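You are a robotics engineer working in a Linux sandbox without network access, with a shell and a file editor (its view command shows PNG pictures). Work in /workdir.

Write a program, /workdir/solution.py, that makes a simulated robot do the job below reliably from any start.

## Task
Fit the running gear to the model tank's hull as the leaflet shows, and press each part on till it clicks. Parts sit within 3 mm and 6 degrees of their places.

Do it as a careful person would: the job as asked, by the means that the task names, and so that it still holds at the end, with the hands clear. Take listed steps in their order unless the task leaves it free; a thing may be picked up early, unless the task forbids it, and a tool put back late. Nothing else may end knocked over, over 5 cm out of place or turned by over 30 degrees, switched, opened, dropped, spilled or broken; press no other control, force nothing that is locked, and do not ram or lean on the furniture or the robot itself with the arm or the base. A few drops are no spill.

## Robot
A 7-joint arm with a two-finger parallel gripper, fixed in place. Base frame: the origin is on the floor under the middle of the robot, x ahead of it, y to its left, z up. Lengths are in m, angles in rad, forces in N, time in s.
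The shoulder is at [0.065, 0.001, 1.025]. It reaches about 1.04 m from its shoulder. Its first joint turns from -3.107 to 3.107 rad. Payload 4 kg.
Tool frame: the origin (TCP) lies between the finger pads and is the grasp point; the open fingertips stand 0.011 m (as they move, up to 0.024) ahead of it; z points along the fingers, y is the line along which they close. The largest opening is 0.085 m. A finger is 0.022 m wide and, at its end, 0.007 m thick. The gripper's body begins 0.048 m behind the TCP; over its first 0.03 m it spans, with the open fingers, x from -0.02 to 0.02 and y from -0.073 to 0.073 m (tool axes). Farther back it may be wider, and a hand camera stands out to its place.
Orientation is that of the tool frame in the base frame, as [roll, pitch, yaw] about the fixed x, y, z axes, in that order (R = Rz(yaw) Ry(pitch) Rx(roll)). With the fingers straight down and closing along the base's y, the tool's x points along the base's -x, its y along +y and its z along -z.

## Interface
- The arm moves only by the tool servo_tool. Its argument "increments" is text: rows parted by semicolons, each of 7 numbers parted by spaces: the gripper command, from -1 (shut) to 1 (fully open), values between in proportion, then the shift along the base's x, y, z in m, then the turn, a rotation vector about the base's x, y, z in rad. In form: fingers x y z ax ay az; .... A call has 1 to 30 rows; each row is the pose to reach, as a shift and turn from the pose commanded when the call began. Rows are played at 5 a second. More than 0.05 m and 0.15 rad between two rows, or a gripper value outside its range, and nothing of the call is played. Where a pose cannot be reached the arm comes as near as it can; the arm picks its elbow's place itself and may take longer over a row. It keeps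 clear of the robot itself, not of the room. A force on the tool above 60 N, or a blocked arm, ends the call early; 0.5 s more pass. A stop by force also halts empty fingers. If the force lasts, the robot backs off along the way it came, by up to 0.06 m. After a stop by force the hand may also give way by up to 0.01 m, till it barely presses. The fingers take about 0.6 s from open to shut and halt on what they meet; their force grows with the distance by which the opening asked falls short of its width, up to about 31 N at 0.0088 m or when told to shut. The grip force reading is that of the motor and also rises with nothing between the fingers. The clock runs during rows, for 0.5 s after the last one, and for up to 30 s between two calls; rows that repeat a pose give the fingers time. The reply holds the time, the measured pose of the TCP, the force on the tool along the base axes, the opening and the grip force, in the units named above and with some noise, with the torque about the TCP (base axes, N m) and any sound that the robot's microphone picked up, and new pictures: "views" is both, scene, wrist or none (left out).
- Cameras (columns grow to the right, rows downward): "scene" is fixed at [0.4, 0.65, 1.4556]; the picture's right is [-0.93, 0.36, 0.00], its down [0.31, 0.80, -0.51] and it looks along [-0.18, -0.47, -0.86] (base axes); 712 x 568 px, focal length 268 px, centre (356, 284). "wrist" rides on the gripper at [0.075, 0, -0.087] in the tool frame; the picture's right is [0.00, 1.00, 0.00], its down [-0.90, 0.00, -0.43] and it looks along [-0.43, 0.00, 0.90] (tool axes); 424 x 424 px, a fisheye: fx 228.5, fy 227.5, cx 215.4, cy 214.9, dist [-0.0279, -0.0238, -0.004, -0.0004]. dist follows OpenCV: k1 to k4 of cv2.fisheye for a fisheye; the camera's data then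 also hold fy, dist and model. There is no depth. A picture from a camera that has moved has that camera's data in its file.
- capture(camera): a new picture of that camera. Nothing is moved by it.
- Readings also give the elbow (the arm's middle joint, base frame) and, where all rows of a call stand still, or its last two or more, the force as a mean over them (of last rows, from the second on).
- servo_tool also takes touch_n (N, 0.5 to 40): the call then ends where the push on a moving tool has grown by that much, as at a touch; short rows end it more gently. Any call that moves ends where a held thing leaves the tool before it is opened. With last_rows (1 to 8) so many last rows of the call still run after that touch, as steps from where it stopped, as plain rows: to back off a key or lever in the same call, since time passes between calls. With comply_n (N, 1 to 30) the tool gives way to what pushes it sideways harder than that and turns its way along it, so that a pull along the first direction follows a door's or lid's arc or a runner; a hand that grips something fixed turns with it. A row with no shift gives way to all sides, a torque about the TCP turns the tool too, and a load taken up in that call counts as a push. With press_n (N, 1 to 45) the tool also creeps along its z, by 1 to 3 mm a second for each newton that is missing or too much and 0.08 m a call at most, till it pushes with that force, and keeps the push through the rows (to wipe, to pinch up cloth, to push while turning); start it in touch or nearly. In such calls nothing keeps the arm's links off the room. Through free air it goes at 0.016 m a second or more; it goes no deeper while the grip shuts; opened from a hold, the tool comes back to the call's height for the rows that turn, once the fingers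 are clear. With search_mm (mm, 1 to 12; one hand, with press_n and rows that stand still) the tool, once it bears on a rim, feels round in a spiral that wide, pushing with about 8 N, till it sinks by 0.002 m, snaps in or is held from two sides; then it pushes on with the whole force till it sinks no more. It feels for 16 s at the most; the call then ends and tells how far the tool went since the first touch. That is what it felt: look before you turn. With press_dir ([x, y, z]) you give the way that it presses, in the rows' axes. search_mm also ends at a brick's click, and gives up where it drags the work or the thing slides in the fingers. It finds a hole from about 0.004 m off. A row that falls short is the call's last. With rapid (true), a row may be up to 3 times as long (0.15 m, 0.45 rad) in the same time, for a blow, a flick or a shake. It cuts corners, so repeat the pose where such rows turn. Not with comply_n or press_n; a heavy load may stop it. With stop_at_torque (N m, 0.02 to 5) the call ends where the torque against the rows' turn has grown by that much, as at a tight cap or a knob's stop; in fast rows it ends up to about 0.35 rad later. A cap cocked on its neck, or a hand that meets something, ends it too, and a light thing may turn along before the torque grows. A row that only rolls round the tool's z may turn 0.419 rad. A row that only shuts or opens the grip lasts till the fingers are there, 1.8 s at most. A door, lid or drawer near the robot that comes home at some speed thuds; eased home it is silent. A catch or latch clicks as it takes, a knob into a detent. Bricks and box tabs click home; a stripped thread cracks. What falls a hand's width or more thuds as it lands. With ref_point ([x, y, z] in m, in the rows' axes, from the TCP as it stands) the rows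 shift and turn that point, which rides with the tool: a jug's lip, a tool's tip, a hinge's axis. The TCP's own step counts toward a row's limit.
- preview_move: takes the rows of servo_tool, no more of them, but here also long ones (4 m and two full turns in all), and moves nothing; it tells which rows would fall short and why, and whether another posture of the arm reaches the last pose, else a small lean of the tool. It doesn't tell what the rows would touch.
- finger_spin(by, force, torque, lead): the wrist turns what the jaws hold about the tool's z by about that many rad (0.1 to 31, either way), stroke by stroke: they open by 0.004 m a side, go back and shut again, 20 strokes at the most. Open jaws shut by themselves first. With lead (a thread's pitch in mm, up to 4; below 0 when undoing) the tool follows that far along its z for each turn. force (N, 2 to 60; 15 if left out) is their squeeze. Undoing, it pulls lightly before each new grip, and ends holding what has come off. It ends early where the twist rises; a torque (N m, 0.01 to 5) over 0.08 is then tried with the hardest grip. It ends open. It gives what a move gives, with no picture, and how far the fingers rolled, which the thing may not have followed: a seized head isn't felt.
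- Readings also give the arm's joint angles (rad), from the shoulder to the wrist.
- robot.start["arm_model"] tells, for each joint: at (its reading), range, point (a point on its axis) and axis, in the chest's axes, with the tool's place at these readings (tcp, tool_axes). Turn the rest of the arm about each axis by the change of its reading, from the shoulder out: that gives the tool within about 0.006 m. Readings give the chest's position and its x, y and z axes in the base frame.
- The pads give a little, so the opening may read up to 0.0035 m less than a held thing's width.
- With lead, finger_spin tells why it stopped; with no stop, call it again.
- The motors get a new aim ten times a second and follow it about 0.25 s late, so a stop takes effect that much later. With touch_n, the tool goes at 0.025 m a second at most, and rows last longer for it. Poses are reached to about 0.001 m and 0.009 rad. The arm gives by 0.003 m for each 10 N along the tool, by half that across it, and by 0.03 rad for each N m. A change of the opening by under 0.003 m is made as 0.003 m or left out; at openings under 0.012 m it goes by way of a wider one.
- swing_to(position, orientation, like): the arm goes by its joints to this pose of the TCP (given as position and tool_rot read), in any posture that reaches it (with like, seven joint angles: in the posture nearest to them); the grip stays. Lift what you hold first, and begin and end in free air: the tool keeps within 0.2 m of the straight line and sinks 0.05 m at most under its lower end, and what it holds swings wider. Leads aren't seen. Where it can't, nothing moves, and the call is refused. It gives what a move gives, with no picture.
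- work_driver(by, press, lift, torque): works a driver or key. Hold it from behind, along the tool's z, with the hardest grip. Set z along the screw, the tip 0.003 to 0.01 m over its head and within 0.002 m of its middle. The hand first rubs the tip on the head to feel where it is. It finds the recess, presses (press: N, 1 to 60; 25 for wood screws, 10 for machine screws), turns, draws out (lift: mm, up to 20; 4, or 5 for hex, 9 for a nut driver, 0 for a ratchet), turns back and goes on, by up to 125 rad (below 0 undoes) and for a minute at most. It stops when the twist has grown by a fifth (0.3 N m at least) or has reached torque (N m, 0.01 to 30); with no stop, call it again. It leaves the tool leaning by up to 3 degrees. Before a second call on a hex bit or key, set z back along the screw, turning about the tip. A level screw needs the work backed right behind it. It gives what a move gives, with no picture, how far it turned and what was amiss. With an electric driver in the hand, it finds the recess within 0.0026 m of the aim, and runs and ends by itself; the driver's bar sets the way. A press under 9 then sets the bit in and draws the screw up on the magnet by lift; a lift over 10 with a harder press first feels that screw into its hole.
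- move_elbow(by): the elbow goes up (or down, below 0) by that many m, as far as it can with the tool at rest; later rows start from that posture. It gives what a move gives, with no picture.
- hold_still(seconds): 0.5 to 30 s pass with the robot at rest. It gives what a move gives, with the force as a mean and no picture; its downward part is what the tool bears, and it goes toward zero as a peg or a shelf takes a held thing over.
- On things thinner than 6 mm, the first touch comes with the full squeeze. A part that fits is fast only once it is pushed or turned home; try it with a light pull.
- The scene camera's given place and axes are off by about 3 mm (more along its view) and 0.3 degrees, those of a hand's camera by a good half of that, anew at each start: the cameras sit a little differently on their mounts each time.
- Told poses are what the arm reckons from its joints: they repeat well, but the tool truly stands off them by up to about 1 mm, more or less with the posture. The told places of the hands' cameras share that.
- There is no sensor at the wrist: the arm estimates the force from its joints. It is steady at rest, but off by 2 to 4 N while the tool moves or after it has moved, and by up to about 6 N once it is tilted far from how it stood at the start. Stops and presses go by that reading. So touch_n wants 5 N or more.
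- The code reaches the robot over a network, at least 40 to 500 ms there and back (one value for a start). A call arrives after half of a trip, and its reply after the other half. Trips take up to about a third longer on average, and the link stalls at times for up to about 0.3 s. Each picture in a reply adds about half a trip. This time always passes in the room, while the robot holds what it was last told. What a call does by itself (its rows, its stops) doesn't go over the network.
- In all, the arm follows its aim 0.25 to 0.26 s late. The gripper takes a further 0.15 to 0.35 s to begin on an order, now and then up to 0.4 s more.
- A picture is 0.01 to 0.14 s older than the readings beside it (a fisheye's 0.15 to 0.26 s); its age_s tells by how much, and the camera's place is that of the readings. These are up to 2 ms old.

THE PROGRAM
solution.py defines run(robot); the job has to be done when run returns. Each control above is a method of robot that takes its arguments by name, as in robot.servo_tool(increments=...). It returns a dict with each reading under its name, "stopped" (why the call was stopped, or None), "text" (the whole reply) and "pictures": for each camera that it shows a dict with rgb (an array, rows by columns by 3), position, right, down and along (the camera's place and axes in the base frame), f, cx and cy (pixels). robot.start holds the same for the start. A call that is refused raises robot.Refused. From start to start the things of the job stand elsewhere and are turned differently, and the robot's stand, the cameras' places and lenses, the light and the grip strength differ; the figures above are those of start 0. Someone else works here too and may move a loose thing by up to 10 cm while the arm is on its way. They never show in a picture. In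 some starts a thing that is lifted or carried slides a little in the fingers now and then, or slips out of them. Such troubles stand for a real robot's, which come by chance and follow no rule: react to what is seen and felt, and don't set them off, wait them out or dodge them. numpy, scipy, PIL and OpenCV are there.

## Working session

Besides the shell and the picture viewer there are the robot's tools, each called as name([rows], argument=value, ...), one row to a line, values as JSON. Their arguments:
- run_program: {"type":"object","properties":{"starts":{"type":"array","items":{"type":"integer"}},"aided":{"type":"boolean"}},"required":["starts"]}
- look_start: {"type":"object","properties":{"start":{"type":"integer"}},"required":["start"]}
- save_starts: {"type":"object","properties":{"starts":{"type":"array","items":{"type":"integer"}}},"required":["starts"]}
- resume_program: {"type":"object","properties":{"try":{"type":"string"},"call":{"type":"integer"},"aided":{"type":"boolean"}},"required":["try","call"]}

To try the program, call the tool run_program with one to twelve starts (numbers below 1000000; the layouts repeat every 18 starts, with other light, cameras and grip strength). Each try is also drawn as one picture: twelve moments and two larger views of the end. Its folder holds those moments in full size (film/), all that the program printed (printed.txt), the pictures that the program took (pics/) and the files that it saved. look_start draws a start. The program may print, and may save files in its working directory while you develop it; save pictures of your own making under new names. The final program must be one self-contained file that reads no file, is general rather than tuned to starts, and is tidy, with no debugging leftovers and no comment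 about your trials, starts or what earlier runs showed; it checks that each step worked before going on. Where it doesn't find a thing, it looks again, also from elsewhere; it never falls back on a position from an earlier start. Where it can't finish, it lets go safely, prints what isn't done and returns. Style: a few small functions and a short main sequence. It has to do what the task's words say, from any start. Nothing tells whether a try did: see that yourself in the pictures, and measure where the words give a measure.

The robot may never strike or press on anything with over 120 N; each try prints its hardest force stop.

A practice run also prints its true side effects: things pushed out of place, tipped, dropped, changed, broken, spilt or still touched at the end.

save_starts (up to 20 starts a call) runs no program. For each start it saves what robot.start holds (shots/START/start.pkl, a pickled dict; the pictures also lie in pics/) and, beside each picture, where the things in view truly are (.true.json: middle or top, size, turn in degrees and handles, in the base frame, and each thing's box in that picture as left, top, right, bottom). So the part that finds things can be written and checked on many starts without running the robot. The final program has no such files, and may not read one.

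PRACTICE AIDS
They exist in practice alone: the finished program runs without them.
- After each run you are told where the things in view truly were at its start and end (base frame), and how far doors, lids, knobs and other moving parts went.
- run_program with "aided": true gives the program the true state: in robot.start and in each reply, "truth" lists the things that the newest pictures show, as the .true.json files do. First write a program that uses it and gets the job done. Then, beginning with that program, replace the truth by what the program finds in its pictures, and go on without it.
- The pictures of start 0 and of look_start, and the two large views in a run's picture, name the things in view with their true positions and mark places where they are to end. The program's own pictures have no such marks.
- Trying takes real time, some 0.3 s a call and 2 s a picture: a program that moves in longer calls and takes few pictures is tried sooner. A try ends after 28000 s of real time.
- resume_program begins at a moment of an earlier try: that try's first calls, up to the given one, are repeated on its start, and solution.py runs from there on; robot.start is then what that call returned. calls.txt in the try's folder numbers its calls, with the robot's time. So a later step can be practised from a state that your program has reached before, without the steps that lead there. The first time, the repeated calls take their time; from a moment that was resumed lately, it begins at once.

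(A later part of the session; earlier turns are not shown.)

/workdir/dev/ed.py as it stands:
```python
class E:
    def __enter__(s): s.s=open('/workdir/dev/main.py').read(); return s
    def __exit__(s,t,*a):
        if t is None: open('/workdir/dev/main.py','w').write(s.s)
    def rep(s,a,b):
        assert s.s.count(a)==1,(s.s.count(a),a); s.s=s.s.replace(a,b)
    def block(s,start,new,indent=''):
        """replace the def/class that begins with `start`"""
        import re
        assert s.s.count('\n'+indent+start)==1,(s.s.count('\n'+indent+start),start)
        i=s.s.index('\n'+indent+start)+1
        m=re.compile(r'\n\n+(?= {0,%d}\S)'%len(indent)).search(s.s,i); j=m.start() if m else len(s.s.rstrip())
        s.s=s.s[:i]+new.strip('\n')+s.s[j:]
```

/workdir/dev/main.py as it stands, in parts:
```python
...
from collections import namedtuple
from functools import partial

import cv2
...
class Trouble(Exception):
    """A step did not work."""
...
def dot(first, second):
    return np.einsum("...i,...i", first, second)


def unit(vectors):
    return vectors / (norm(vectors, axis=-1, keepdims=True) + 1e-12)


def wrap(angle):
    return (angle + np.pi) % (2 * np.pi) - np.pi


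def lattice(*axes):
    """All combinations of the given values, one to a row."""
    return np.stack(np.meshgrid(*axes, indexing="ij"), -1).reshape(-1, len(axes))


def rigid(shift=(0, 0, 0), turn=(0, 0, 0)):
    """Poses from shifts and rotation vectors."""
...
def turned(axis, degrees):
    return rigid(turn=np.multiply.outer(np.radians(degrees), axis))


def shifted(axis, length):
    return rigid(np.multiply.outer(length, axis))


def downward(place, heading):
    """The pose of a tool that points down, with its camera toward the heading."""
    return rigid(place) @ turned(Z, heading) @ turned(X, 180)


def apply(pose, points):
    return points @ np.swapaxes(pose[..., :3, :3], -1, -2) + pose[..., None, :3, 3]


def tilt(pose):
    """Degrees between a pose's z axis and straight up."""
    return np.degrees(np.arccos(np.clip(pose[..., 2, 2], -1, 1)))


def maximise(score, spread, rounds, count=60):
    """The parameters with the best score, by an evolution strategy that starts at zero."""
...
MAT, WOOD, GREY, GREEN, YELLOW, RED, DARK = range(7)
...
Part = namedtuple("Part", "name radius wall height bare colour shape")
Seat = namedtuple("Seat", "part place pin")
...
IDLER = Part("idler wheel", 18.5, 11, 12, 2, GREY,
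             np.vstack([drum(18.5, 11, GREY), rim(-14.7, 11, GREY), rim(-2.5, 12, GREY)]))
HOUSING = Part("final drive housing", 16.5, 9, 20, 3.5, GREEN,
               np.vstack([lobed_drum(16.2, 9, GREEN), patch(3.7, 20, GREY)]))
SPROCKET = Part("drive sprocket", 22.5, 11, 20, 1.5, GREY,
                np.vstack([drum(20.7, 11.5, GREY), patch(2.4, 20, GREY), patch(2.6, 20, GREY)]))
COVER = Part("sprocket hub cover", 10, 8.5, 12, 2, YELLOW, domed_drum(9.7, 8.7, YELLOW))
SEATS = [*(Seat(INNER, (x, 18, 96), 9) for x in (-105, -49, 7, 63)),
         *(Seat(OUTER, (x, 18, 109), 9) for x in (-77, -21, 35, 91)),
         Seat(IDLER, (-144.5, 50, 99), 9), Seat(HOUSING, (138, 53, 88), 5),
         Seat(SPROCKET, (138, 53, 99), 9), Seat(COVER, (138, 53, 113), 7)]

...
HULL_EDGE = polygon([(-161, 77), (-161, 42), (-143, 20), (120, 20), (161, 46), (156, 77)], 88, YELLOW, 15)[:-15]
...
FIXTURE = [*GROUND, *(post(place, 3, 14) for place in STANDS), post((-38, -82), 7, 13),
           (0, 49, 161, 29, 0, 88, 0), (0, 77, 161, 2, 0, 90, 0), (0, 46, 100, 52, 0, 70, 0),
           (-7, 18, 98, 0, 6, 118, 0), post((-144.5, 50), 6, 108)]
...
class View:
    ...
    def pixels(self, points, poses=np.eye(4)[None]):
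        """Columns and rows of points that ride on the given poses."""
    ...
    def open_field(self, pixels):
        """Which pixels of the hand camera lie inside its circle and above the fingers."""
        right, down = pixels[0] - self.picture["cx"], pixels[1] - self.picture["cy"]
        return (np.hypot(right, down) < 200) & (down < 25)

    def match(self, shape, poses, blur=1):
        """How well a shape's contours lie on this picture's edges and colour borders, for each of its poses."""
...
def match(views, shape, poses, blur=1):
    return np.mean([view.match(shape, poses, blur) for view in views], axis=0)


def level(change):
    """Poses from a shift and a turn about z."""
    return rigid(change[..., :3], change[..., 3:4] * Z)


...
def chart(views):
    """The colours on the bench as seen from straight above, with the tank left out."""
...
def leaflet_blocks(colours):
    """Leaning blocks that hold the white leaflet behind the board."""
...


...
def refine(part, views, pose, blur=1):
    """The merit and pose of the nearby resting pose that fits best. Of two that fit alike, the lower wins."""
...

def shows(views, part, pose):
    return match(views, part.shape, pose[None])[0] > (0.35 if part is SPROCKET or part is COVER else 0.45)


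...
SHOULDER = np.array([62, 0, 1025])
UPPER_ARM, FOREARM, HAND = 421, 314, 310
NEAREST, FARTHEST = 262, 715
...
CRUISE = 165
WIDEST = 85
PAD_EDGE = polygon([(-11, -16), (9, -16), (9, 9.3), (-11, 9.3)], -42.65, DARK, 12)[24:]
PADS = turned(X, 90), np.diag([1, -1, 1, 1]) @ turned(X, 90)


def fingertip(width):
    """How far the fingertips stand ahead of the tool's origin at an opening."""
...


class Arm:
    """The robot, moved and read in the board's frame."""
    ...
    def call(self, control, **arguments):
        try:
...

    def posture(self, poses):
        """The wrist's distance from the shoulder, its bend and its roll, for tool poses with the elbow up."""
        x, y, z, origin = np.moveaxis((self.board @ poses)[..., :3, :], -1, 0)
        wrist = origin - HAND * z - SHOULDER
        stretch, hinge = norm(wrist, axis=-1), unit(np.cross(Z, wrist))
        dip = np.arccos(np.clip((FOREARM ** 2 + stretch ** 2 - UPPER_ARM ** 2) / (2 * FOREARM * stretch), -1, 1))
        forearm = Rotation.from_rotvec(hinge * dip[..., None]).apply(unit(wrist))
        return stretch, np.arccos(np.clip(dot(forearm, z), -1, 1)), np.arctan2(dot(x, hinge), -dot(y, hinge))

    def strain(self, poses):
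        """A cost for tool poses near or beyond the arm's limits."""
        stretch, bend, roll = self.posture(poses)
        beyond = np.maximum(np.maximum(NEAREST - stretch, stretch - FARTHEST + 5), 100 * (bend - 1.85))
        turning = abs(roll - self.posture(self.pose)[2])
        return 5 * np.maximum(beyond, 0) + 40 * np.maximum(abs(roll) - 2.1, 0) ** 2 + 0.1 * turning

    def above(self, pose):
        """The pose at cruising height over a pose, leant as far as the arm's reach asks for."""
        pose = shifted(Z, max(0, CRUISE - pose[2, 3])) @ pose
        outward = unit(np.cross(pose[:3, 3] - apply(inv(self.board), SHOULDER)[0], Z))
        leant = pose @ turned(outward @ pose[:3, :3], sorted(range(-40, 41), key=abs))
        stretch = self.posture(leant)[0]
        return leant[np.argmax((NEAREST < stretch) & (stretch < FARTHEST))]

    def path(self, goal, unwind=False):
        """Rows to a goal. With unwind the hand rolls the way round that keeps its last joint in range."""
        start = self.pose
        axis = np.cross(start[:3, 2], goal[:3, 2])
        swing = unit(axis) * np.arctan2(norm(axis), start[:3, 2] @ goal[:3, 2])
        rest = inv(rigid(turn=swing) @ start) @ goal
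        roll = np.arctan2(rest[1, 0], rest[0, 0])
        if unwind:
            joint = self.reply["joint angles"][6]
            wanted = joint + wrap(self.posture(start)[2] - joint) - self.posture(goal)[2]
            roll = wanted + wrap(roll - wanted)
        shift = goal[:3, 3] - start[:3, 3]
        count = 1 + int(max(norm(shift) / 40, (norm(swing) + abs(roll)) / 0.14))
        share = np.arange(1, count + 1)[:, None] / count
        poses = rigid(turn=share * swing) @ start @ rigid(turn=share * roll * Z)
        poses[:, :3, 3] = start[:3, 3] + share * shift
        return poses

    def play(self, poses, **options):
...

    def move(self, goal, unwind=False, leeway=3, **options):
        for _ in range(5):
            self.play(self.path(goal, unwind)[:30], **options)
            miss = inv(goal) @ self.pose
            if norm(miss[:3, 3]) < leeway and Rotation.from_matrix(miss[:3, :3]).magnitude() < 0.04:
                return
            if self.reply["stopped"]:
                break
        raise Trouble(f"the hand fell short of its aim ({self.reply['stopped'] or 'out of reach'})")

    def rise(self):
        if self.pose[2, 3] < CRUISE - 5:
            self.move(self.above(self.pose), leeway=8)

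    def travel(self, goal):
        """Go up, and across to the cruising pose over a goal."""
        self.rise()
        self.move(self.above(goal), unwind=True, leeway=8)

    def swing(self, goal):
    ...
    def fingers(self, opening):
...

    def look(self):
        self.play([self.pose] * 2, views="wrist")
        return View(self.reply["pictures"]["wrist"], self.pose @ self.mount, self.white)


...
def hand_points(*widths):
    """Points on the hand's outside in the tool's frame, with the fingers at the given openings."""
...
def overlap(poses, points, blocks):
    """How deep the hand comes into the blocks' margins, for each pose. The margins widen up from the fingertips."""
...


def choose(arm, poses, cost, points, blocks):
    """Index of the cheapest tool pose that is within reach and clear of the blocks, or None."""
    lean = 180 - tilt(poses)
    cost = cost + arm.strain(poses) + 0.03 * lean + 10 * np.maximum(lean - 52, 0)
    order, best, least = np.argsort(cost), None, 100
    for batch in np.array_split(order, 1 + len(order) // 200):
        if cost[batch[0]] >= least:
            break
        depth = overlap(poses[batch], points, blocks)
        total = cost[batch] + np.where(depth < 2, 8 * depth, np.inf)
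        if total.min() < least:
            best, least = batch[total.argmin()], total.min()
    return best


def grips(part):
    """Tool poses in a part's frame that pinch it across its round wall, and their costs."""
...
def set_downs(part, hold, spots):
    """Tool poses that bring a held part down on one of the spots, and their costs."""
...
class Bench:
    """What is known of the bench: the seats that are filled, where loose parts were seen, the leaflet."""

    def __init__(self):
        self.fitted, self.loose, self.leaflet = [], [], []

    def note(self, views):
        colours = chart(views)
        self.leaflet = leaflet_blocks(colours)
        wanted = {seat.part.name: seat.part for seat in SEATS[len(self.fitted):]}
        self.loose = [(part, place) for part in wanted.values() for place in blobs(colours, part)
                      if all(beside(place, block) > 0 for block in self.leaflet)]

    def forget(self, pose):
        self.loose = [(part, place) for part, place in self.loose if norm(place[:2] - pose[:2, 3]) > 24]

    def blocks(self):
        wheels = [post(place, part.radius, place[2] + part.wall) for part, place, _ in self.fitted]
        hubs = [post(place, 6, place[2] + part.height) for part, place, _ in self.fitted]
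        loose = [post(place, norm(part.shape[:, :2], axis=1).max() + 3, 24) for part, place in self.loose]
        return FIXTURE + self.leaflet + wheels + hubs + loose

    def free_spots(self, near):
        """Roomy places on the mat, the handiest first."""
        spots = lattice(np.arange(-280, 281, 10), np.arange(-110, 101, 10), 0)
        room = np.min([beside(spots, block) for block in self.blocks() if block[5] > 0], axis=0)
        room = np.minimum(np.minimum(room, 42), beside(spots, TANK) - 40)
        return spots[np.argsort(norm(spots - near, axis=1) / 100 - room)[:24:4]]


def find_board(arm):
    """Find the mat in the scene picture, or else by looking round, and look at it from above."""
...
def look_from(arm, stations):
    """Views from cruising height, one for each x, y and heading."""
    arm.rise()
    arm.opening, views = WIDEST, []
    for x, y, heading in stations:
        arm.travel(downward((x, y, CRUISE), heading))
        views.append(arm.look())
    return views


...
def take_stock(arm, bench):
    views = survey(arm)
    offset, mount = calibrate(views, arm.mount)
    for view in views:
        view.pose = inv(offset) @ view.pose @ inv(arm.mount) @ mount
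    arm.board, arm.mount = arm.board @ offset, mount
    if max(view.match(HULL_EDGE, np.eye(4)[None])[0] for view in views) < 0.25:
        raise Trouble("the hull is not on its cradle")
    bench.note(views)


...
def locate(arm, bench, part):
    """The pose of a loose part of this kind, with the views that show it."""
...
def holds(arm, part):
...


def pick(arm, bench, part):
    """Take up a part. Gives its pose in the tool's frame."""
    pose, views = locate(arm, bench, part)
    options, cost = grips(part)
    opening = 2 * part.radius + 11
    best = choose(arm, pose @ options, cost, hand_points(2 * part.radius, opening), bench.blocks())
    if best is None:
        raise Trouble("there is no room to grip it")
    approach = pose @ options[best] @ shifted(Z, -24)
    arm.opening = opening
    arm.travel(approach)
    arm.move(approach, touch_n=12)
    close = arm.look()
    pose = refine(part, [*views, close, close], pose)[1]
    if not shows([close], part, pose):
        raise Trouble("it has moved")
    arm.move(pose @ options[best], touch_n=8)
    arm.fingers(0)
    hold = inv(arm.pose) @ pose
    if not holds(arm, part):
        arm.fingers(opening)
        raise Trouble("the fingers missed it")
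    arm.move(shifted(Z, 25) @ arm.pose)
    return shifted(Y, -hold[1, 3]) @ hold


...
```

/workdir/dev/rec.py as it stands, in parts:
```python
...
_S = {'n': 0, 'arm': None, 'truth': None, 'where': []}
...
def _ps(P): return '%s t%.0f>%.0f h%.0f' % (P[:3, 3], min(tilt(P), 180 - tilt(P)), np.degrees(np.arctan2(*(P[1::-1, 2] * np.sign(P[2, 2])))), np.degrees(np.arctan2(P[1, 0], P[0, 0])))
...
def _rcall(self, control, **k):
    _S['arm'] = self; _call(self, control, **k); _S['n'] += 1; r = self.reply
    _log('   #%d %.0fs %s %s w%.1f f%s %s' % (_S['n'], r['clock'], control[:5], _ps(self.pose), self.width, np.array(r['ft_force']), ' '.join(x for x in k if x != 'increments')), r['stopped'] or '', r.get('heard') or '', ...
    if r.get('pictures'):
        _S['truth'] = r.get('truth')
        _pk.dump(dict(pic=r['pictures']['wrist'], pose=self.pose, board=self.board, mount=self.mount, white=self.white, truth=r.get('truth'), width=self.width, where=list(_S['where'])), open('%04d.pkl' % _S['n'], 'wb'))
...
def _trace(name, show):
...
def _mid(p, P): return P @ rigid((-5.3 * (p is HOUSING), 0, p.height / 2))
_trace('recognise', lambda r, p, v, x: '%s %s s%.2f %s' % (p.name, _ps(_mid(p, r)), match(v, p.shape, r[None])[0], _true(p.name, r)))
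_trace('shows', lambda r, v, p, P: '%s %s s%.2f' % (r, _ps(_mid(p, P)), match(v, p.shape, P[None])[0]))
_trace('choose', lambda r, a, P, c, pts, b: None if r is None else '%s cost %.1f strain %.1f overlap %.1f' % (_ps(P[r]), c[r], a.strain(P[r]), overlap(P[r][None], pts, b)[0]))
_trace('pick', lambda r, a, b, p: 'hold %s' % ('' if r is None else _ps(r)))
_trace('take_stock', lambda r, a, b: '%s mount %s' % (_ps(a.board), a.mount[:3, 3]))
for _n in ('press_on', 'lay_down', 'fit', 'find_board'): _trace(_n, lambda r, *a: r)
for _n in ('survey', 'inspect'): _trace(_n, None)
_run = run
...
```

```bash
cd /workdir && cp dev/main.py dev/main_v2.py && cat > /tmp/e.py <<'EOF'
from ed import E
with E() as e:
    e.rep('HOUSING = Part("final drive housing", 16.5, 9, 20, 3.5, GREEN,','HOUSING = Part("final drive housing", 16.5, 9, 20, 4.5, GREEN,')
    e.rep('''Seat(IDLER, (-144.5, 50, 99), 9), Seat(HOUSING, (138, 53, 88), 5),
         Seat(SPROCKET, (138, 53, 99), 9), Seat(COVER, (138, 53, 113), 7)]''','''Seat(IDLER, (-144.3, 50, 99), 9), Seat(HOUSING, (138, 53.8, 88), 5),
         Seat(SPROCKET, (138, 53.8, 99), 9), Seat(COVER, (138, 53.8, 113), 7)]''')
    e.rep("(0, 77, 161, 2, 0, 90, 0)","(0, 77, 161, 2, 0, 91, 0)")
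    e.block('def shows(','''
def shows(views, part, pose, blur=1):
    return match(views, part.shape, pose[None], blur)[0] > (0.33 if part is SPROCKET or part is COVER else 0.45)


def hull_offset(views):
    """How the hull has been shifted in its cradle, if by enough to be told."""
    views, best = [view for view in views if view.open_field(view.pixels(HULL_EDGE[:, :3])).mean() > 0.3], np.zeros(4)
    for blur in (3, 1):
        best += maximise(lambda step: match(views, HULL_EDGE, level(best + step), blur), (blur, blur, 0, blur / 150), 14)
    if not match(views, HULL_EDGE, level(best)[None])[0] > 0.22:
        raise Trouble("the hull is not on its cradle")
    return level(best * (norm(best * (1, 1, 0, 150)) > 1.6))


def sag(view, part, pose):
    """How far below a pose a held part has slid in the fingers."""
    shifts = lattice(*2 * [np.arange(-1, 1.1, 0.5)], np.arange(-10, 0.1, 0.5))
    scores = view.match(part.shape, rigid(shifts) @ pose, blur=2) - 0.02 * np.square(shifts[:, :2]).sum(1)
    return -shifts[scores.argmax(), 2]
''')
    e.block('def posture(','''
    def posture(self, poses):
        """For tool poses with the elbow up: the wrist's distance from the shoulder, its bend, and its roll
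        both without and with the twist that a sideways lean gives the forearm."""
        x, y, z, origin = np.moveaxis((self.board @ poses)[..., :3, :], -1, 0)
        wrist = origin - HAND * z - SHOULDER
        stretch, hinge = norm(wrist, axis=-1), unit(np.cross(Z, wrist))
        dip = np.arccos(np.clip((FOREARM ** 2 + stretch ** 2 - UPPER_ARM ** 2) / (2 * FOREARM * stretch), -1, 1))
        forearm = Rotation.from_rotvec(hinge * dip[..., None]).apply(unit(wrist))
        fold = np.cross(forearm, z)
        rolls = (np.arctan2(dot(x, axis), -dot(y, axis)) for axis in (hinge, fold + 0.3 * hinge))
        return Posture(stretch, np.arctan2(dot(fold, hinge), dot(forearm, z)), *rolls)
''','    ')
    e.block('def strain(','''
    def strain(self, poses):
        """A cost for tool poses near or beyond the arm's limits."""
        stretch, bend, roll, twisted = self.posture(poses)
        beyond = np.maximum(np.maximum(NEAREST - stretch, stretch - FARTHEST + 5), 100 * (bend - 1.85))
        wound = np.maximum(abs(roll), abs(twisted)) - 2.1
        turning = abs(roll - self.posture(self.pose).roll)
        return 5 * beyond.clip(0) + 25 * (0.2 - bend).clip(0) + 40 * wound.clip(0) ** 2 + 0.1 * turning
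''','    ')
    e.rep("PADS = turned(X, 90), np.diag([1, -1, 1, 1]) @ turned(X, 90)\n","PADS = turned(X, 90), np.diag([1, -1, 1, 1]) @ turned(X, 90)\nPosture = namedtuple(\"Posture\", \"stretch bend roll twisted\")\n")
    e.rep("stretch = self.posture(leant)[0]","stretch = self.posture(leant).stretch")
    e.rep("wrap(self.posture(start)[2] - joint) - self.posture(goal)[2]","wrap(self.posture(start).roll - joint) - self.posture(goal).roll")
    e.block('def move(','''
    def move(self, goal, unwind=False, leeway=3, **options):
        """Go straight to a goal. Where the arm is in its own way, its elbow is raised and it tries again."""
        for _ in range(5):
            rows = self.path(goal, unwind)
            self.play(rows[:30], **options)
            miss, stopped = inv(goal) @ self.pose, self.reply["stopped"]
            if norm(miss[:3, 3]) < leeway and Rotation.from_matrix(miss[:3, :3]).magnitude() < 0.04:
                return
            if stopped and "robot's body" not in stopped:
                break
            if stopped or len(rows) <= 30:
                with suppress(Trouble):
                    self.call("move_elbow", by=0.15)
        raise Trouble(f"the hand fell short of its aim ({stopped or 'out of reach'})")
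''','    ')
    e.block('def rise(','''
    def rise(self):
        """Go straight up to cruising height, righting the hand on the way if the arm cannot otherwise."""
        if self.pose[2, 3] < CRUISE - 9:
            try:
                self.move(self.above(self.pose), leeway=8)
            except Trouble:
                self.move(self.above(righted(self.pose)), leeway=8, touch_n=15)
''','    ')
    e.rep('''def apply(pose, points):''','''def righted(tool):
    return downward(tool[:3, 3], np.degrees(np.arctan2(tool[1, 0], tool[0, 0])))


def apply(pose, points):''')
    e.rep('''    def look(self):''','''    def feel(self, goal):
        """Go toward a goal, and tell whether something held the hand back."""
        self.play(self.path(goal), touch_n=8)
        return bool(self.reply["stopped"])

    def press(self, force, **options):
        """Press straight down, unless the click has come already."""
        if not self.clicked:
            self.play([self.pose] * 7, press_n=force, press_dir=[0, 0, -1], **options)

    def look(self):''')
    e.block('def choose(','''
def choose(arm, bench, poses, cost, points):
    """Index of the cheapest tool pose that is within reach and clear of all things, or None."""
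    lean = 180 - tilt(poses)
    cost = cost + arm.strain(poses) + 0.03 * lean + 10 * (lean - 52).clip(0)
    for snag in bench.snags:
        alike = np.exp(-2 * np.square(poses - snag)[:, :3, :3].sum((1, 2)))
        cost += 12 * alike * (norm((poses - snag)[:, :2, 3], axis=1) < 50)
    order, blocks, best, least = np.argsort(cost), bench.blocks(), None, 100
    for batch in np.array_split(order, 1 + len(order) // 200):
        if cost[batch[0]] >= least:
            break
        depth = overlap(poses[batch], points, blocks)
        total = cost[batch] + np.where(depth < 2, 8 * depth, np.inf)
        if total.min() < least:
            best, least = batch[total.argmin()], total.min()
    return best
''')
    e.rep('''    """What is known of the bench: the seats that are filled, where loose parts were seen, the leaflet."""

    def __init__(self):
        self.fitted, self.loose, self.leaflet = [], [], []

    def note(self, views):
        colours = chart(views)
        self.leaflet = leaflet_blocks(colours)
''','''    """What is known: the hull's pose, the filled seats, the loose parts, the leaflet, where the hand snagged."""

    def __init__(self):
        self.hull, self.fitted, self.loose, self.leaflet, self.snags = np.eye(4), [], [], [], []

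    def note(self, views):
        colours = chart(views)
        self.hull, self.leaflet = hull_offset(views), leaflet_blocks(colours)
''')
    e.rep('''        arm.travel(downward((x, y, CRUISE), heading))
''','''        with suppress(Trouble):
            arm.travel(downward((x, y, CRUISE), heading))
''')
    e.rep('''"""Views from cruising height, one for each x, y and heading."""''','''"""Views from cruising height, one for each x, y and heading, or from as near as the arm gets."""''')
    e.rep('''    if max(view.match(HULL_EDGE, np.eye(4)[None])[0] for view in views) < 0.25:
        raise Trouble("the hull is not on its cradle")
''','')
    i=e.s.index('def pick(')
    e.s=e.s[:i]+'''def reach_for(arm, bench, part, pose):
    """Bring the open hand near a part. Gives the grip that is planned, in the part's frame."""
    options, cost = grips(part)
    arm.opening = 2 * part.radius + 11
    best = choose(arm, bench, pose @ options, cost, hand_points(2 * part.radius, arm.opening))
    if best is None:
        raise Trouble("there is no room to grip it")
    approach = pose @ options[best] @ shifted(Z, -24)
    arm.travel(approach)
    arm.move(approach, touch_n=12)
    return options[best]


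def pick(arm, bench, part):
    """Grip a loose part. Gives its pose in the tool's frame."""
    pose, views = locate(arm, bench, part)
    for _ in range(2):
        grip = reach_for(arm, bench, part, pose)
        views += [arm.look()] * 2
        guess, pose = pose, refine(part, views, pose)[1]
        if not shows(views[-1:], part, pose, blur=3):
            raise Trouble("it has moved")
        if tilt(inv(guess) @ pose) < 8:
            break
    arm.move(pose @ grip, touch_n=8)
    arm.fingers(0)
    if not holds(arm, part):
        raise Trouble("the fingers missed it")
    hold = inv(arm.pose) @ pose
    return shifted(Y, -hold[1, 3]) @ hold


def let_go(arm):
    arm.fingers(min(arm.width + 8, WIDEST))


def lay_down(arm, bench, part, hold):
    """Put a held part on the mat, as flat as the hand can."""
    poses, cost = set_downs(part, hold, bench.free_spots(arm.pose[:3, 3]))
    best = choose(arm, bench, poses, cost, hand_points(2 * part.radius, 2 * part.radius + 8))
    if best is None:
        raise Trouble("there is no room to put it down")
    arm.travel(poses[best])
    arm.move(poses[best], leeway=9, touch_n=8)
    let_go(arm)
    bench.loose.insert(0, (part, (poses[best] @ hold)[:3, 3]))


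def seating(arm, bench, seat, hold):
    """The tool's pose that puts a held part on its seat, or None if it needs a better grip."""
    part = seat.part
    poses = bench.hull @ rigid(seat.place) @ turned(Z, np.arange(0, 1 if part is HOUSING else 360, 5)) @ inv(hold)
    best = choose(arm, bench, poses, 3 * abs(poses[:, 1, 0]), hand_points(2 * part.radius, 2 * part.radius + 8))
    return None if best is None or tilt(hold) < 166 else poses[best]


def put_on(arm, seat, hold, goal):
    """Carry a held part to its pin and slide it on, feeling round for the pin if it does not enter at once."""
    arm.travel(goal)
    arm.move(shifted(Z, seat.pin + 12) @ goal)
    view = arm.look()
    if not holds(arm, seat.part):
        raise Trouble("it has slipped out")
    goal = shifted(Z, sag(view, seat.part, arm.pose @ hold)) @ goal
    arm.clicked = False
    arm.feel(goal)
    for options in ({}, {"search_mm": 4}):
        if (arm.pose - goal)[2, 3] > 3.8:
            arm.press(12, **options)
    if (arm.pose - goal)[2, 3] > 3.8 and not arm.clicked:
        raise Trouble("it does not find its pin")


def push_from_above(arm, part, pose):
    """Press on a part's face with both fingertips, one on each side of its hub."""
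    arm.rise()
    arm.opening = max(2 * part.radius - 20, 1)
    touch = righted(arm.pose)
    touch[:3, 3] = pose[:3, 3] + Z * (part.wall + fingertip(arm.opening))
    arm.travel(touch)
    arm.feel(touch)
    for force in (24, 36):
        arm.press(force)
    arm.rise()


def press_home(arm, part, hold):
    """Press the part that is held on its pin till it clicks, or else till it holds against a light pull."""
    grip = arm.pose
    arm.press(22)
    let_go(arm)
    if not arm.clicked:
        push_from_above(arm, part, grip @ hold)
    if not arm.clicked:
        arm.fingers(2 * part.radius + 8)
        arm.move(grip, touch_n=8)
        arm.fingers(0)
        if not arm.feel(shifted(Z, 12) @ grip):
            raise Trouble("it does not click")
        let_go(arm)


def fit(arm, bench, seat):
    """Fill a seat. A part that is held askew or does not go on is laid on the mat and gripped anew."""
    part, hold, bench.snags = seat.part, None, []
    for tries_left in reversed(range(10)):
        try:
            if hold is not None and holds(arm, part):
                lay_down(arm, bench, part, hold)
            if not tries_left:
                break
            hold = pick(arm, bench, part)
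            goal = seating(arm, bench, seat, hold)
            if goal is not None:
                put_on(arm, seat, hold, goal)
                press_home(arm, part, hold)
                return bench.fitted.append(seat)
        except Trouble as trouble:
            print(f"{part.name}: {trouble}")
            bench.snags.append(arm.pose)
            if not holds(arm, part):
                let_go(arm)
                bench.loose = []
    raise Trouble(f"the {part.name} would not go on")


def stand_clear(arm):
    """Lower what is still held till it bears, let go, and raise the hand."""
    with suppress(Trouble):
        if arm.opening == 0:
            arm.feel(shifted(Z, 10 - arm.pose[2, 3]) @ arm.pose)
            let_go(arm)
        arm.rise()
        arm.move(arm.above(shifted(Z, 60) @ arm.pose))


def run(robot):
    arm, bench = Arm(robot), Bench()
    try:
        find_board(arm)
        take_stock(arm, bench)
        for seat in SEATS:
            fit(arm, bench, seat)
    except Trouble as trouble:
        print(f"Stopped: {trouble}. Not fitted:", ", ".join(seat.part.name for seat in SEATS[len(bench.fitted):]))
    stand_clear(arm)
'''
    e.rep("from functools import partial\n","from contextlib import suppress\nfrom functools import partial\n")
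s=open('/workdir/dev/rec.py').read()
s=s.replace("lambda r, a, P, c, pts, b: None","lambda r, a, b, P, c, pts: None").replace("overlap(P[r][None], pts, b)","overlap(P[r][None], pts, b.blocks())")
s=s.replace("lambda r, v, p, P: '%s %s s%.2f' % (r, _ps(_mid(p, P)), match(v, p.shape, P[None])[0])","lambda r, v, p, P: '%s %s s%.2f %.2f' % (r, _ps(_mid(p, P)), match(v, p.shape, P[None])[0], match(v, p.shape, P[None], 3)[0])")
s=s.replace("('press_on', 'lay_down', 'fit', 'find_board')","('put_on', 'press_home', 'push_from_above', 'sag', 'lay_down', 'fit', 'find_board')")
s=s.replace("for _n in ('survey'","_trace('hull_offset', lambda r, v: _ps(r))\nfor _n in ('survey'")
s=s.replace("w%.1f f%s %s' % (","w%.1f/%.0f f%s %s' % (").replace("self.width, np.array(r['ft_force'])","self.width, r['gripper_force'], np.array(r['ft_force'])")
open('/workdir/dev/rec.py','w').write(s)
EOF
dev/py /tmp/e.py; cat > dev/mk.sh <<'EOF'
cd /workdir; cat dev/main.py dev/rec.py "$@" > solution.py; python -c "import solution"
EOF
cat > /tmp/x_top.py <<'EOF'

_press = Arm.press
Arm.press = lambda self, force, **k: None if force == 22 and _S['n'] % 2 else _press(self, force, **k)
EOF
sh dev/mk.sh /tmp/x_top.py
```

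```text
(no output)
```

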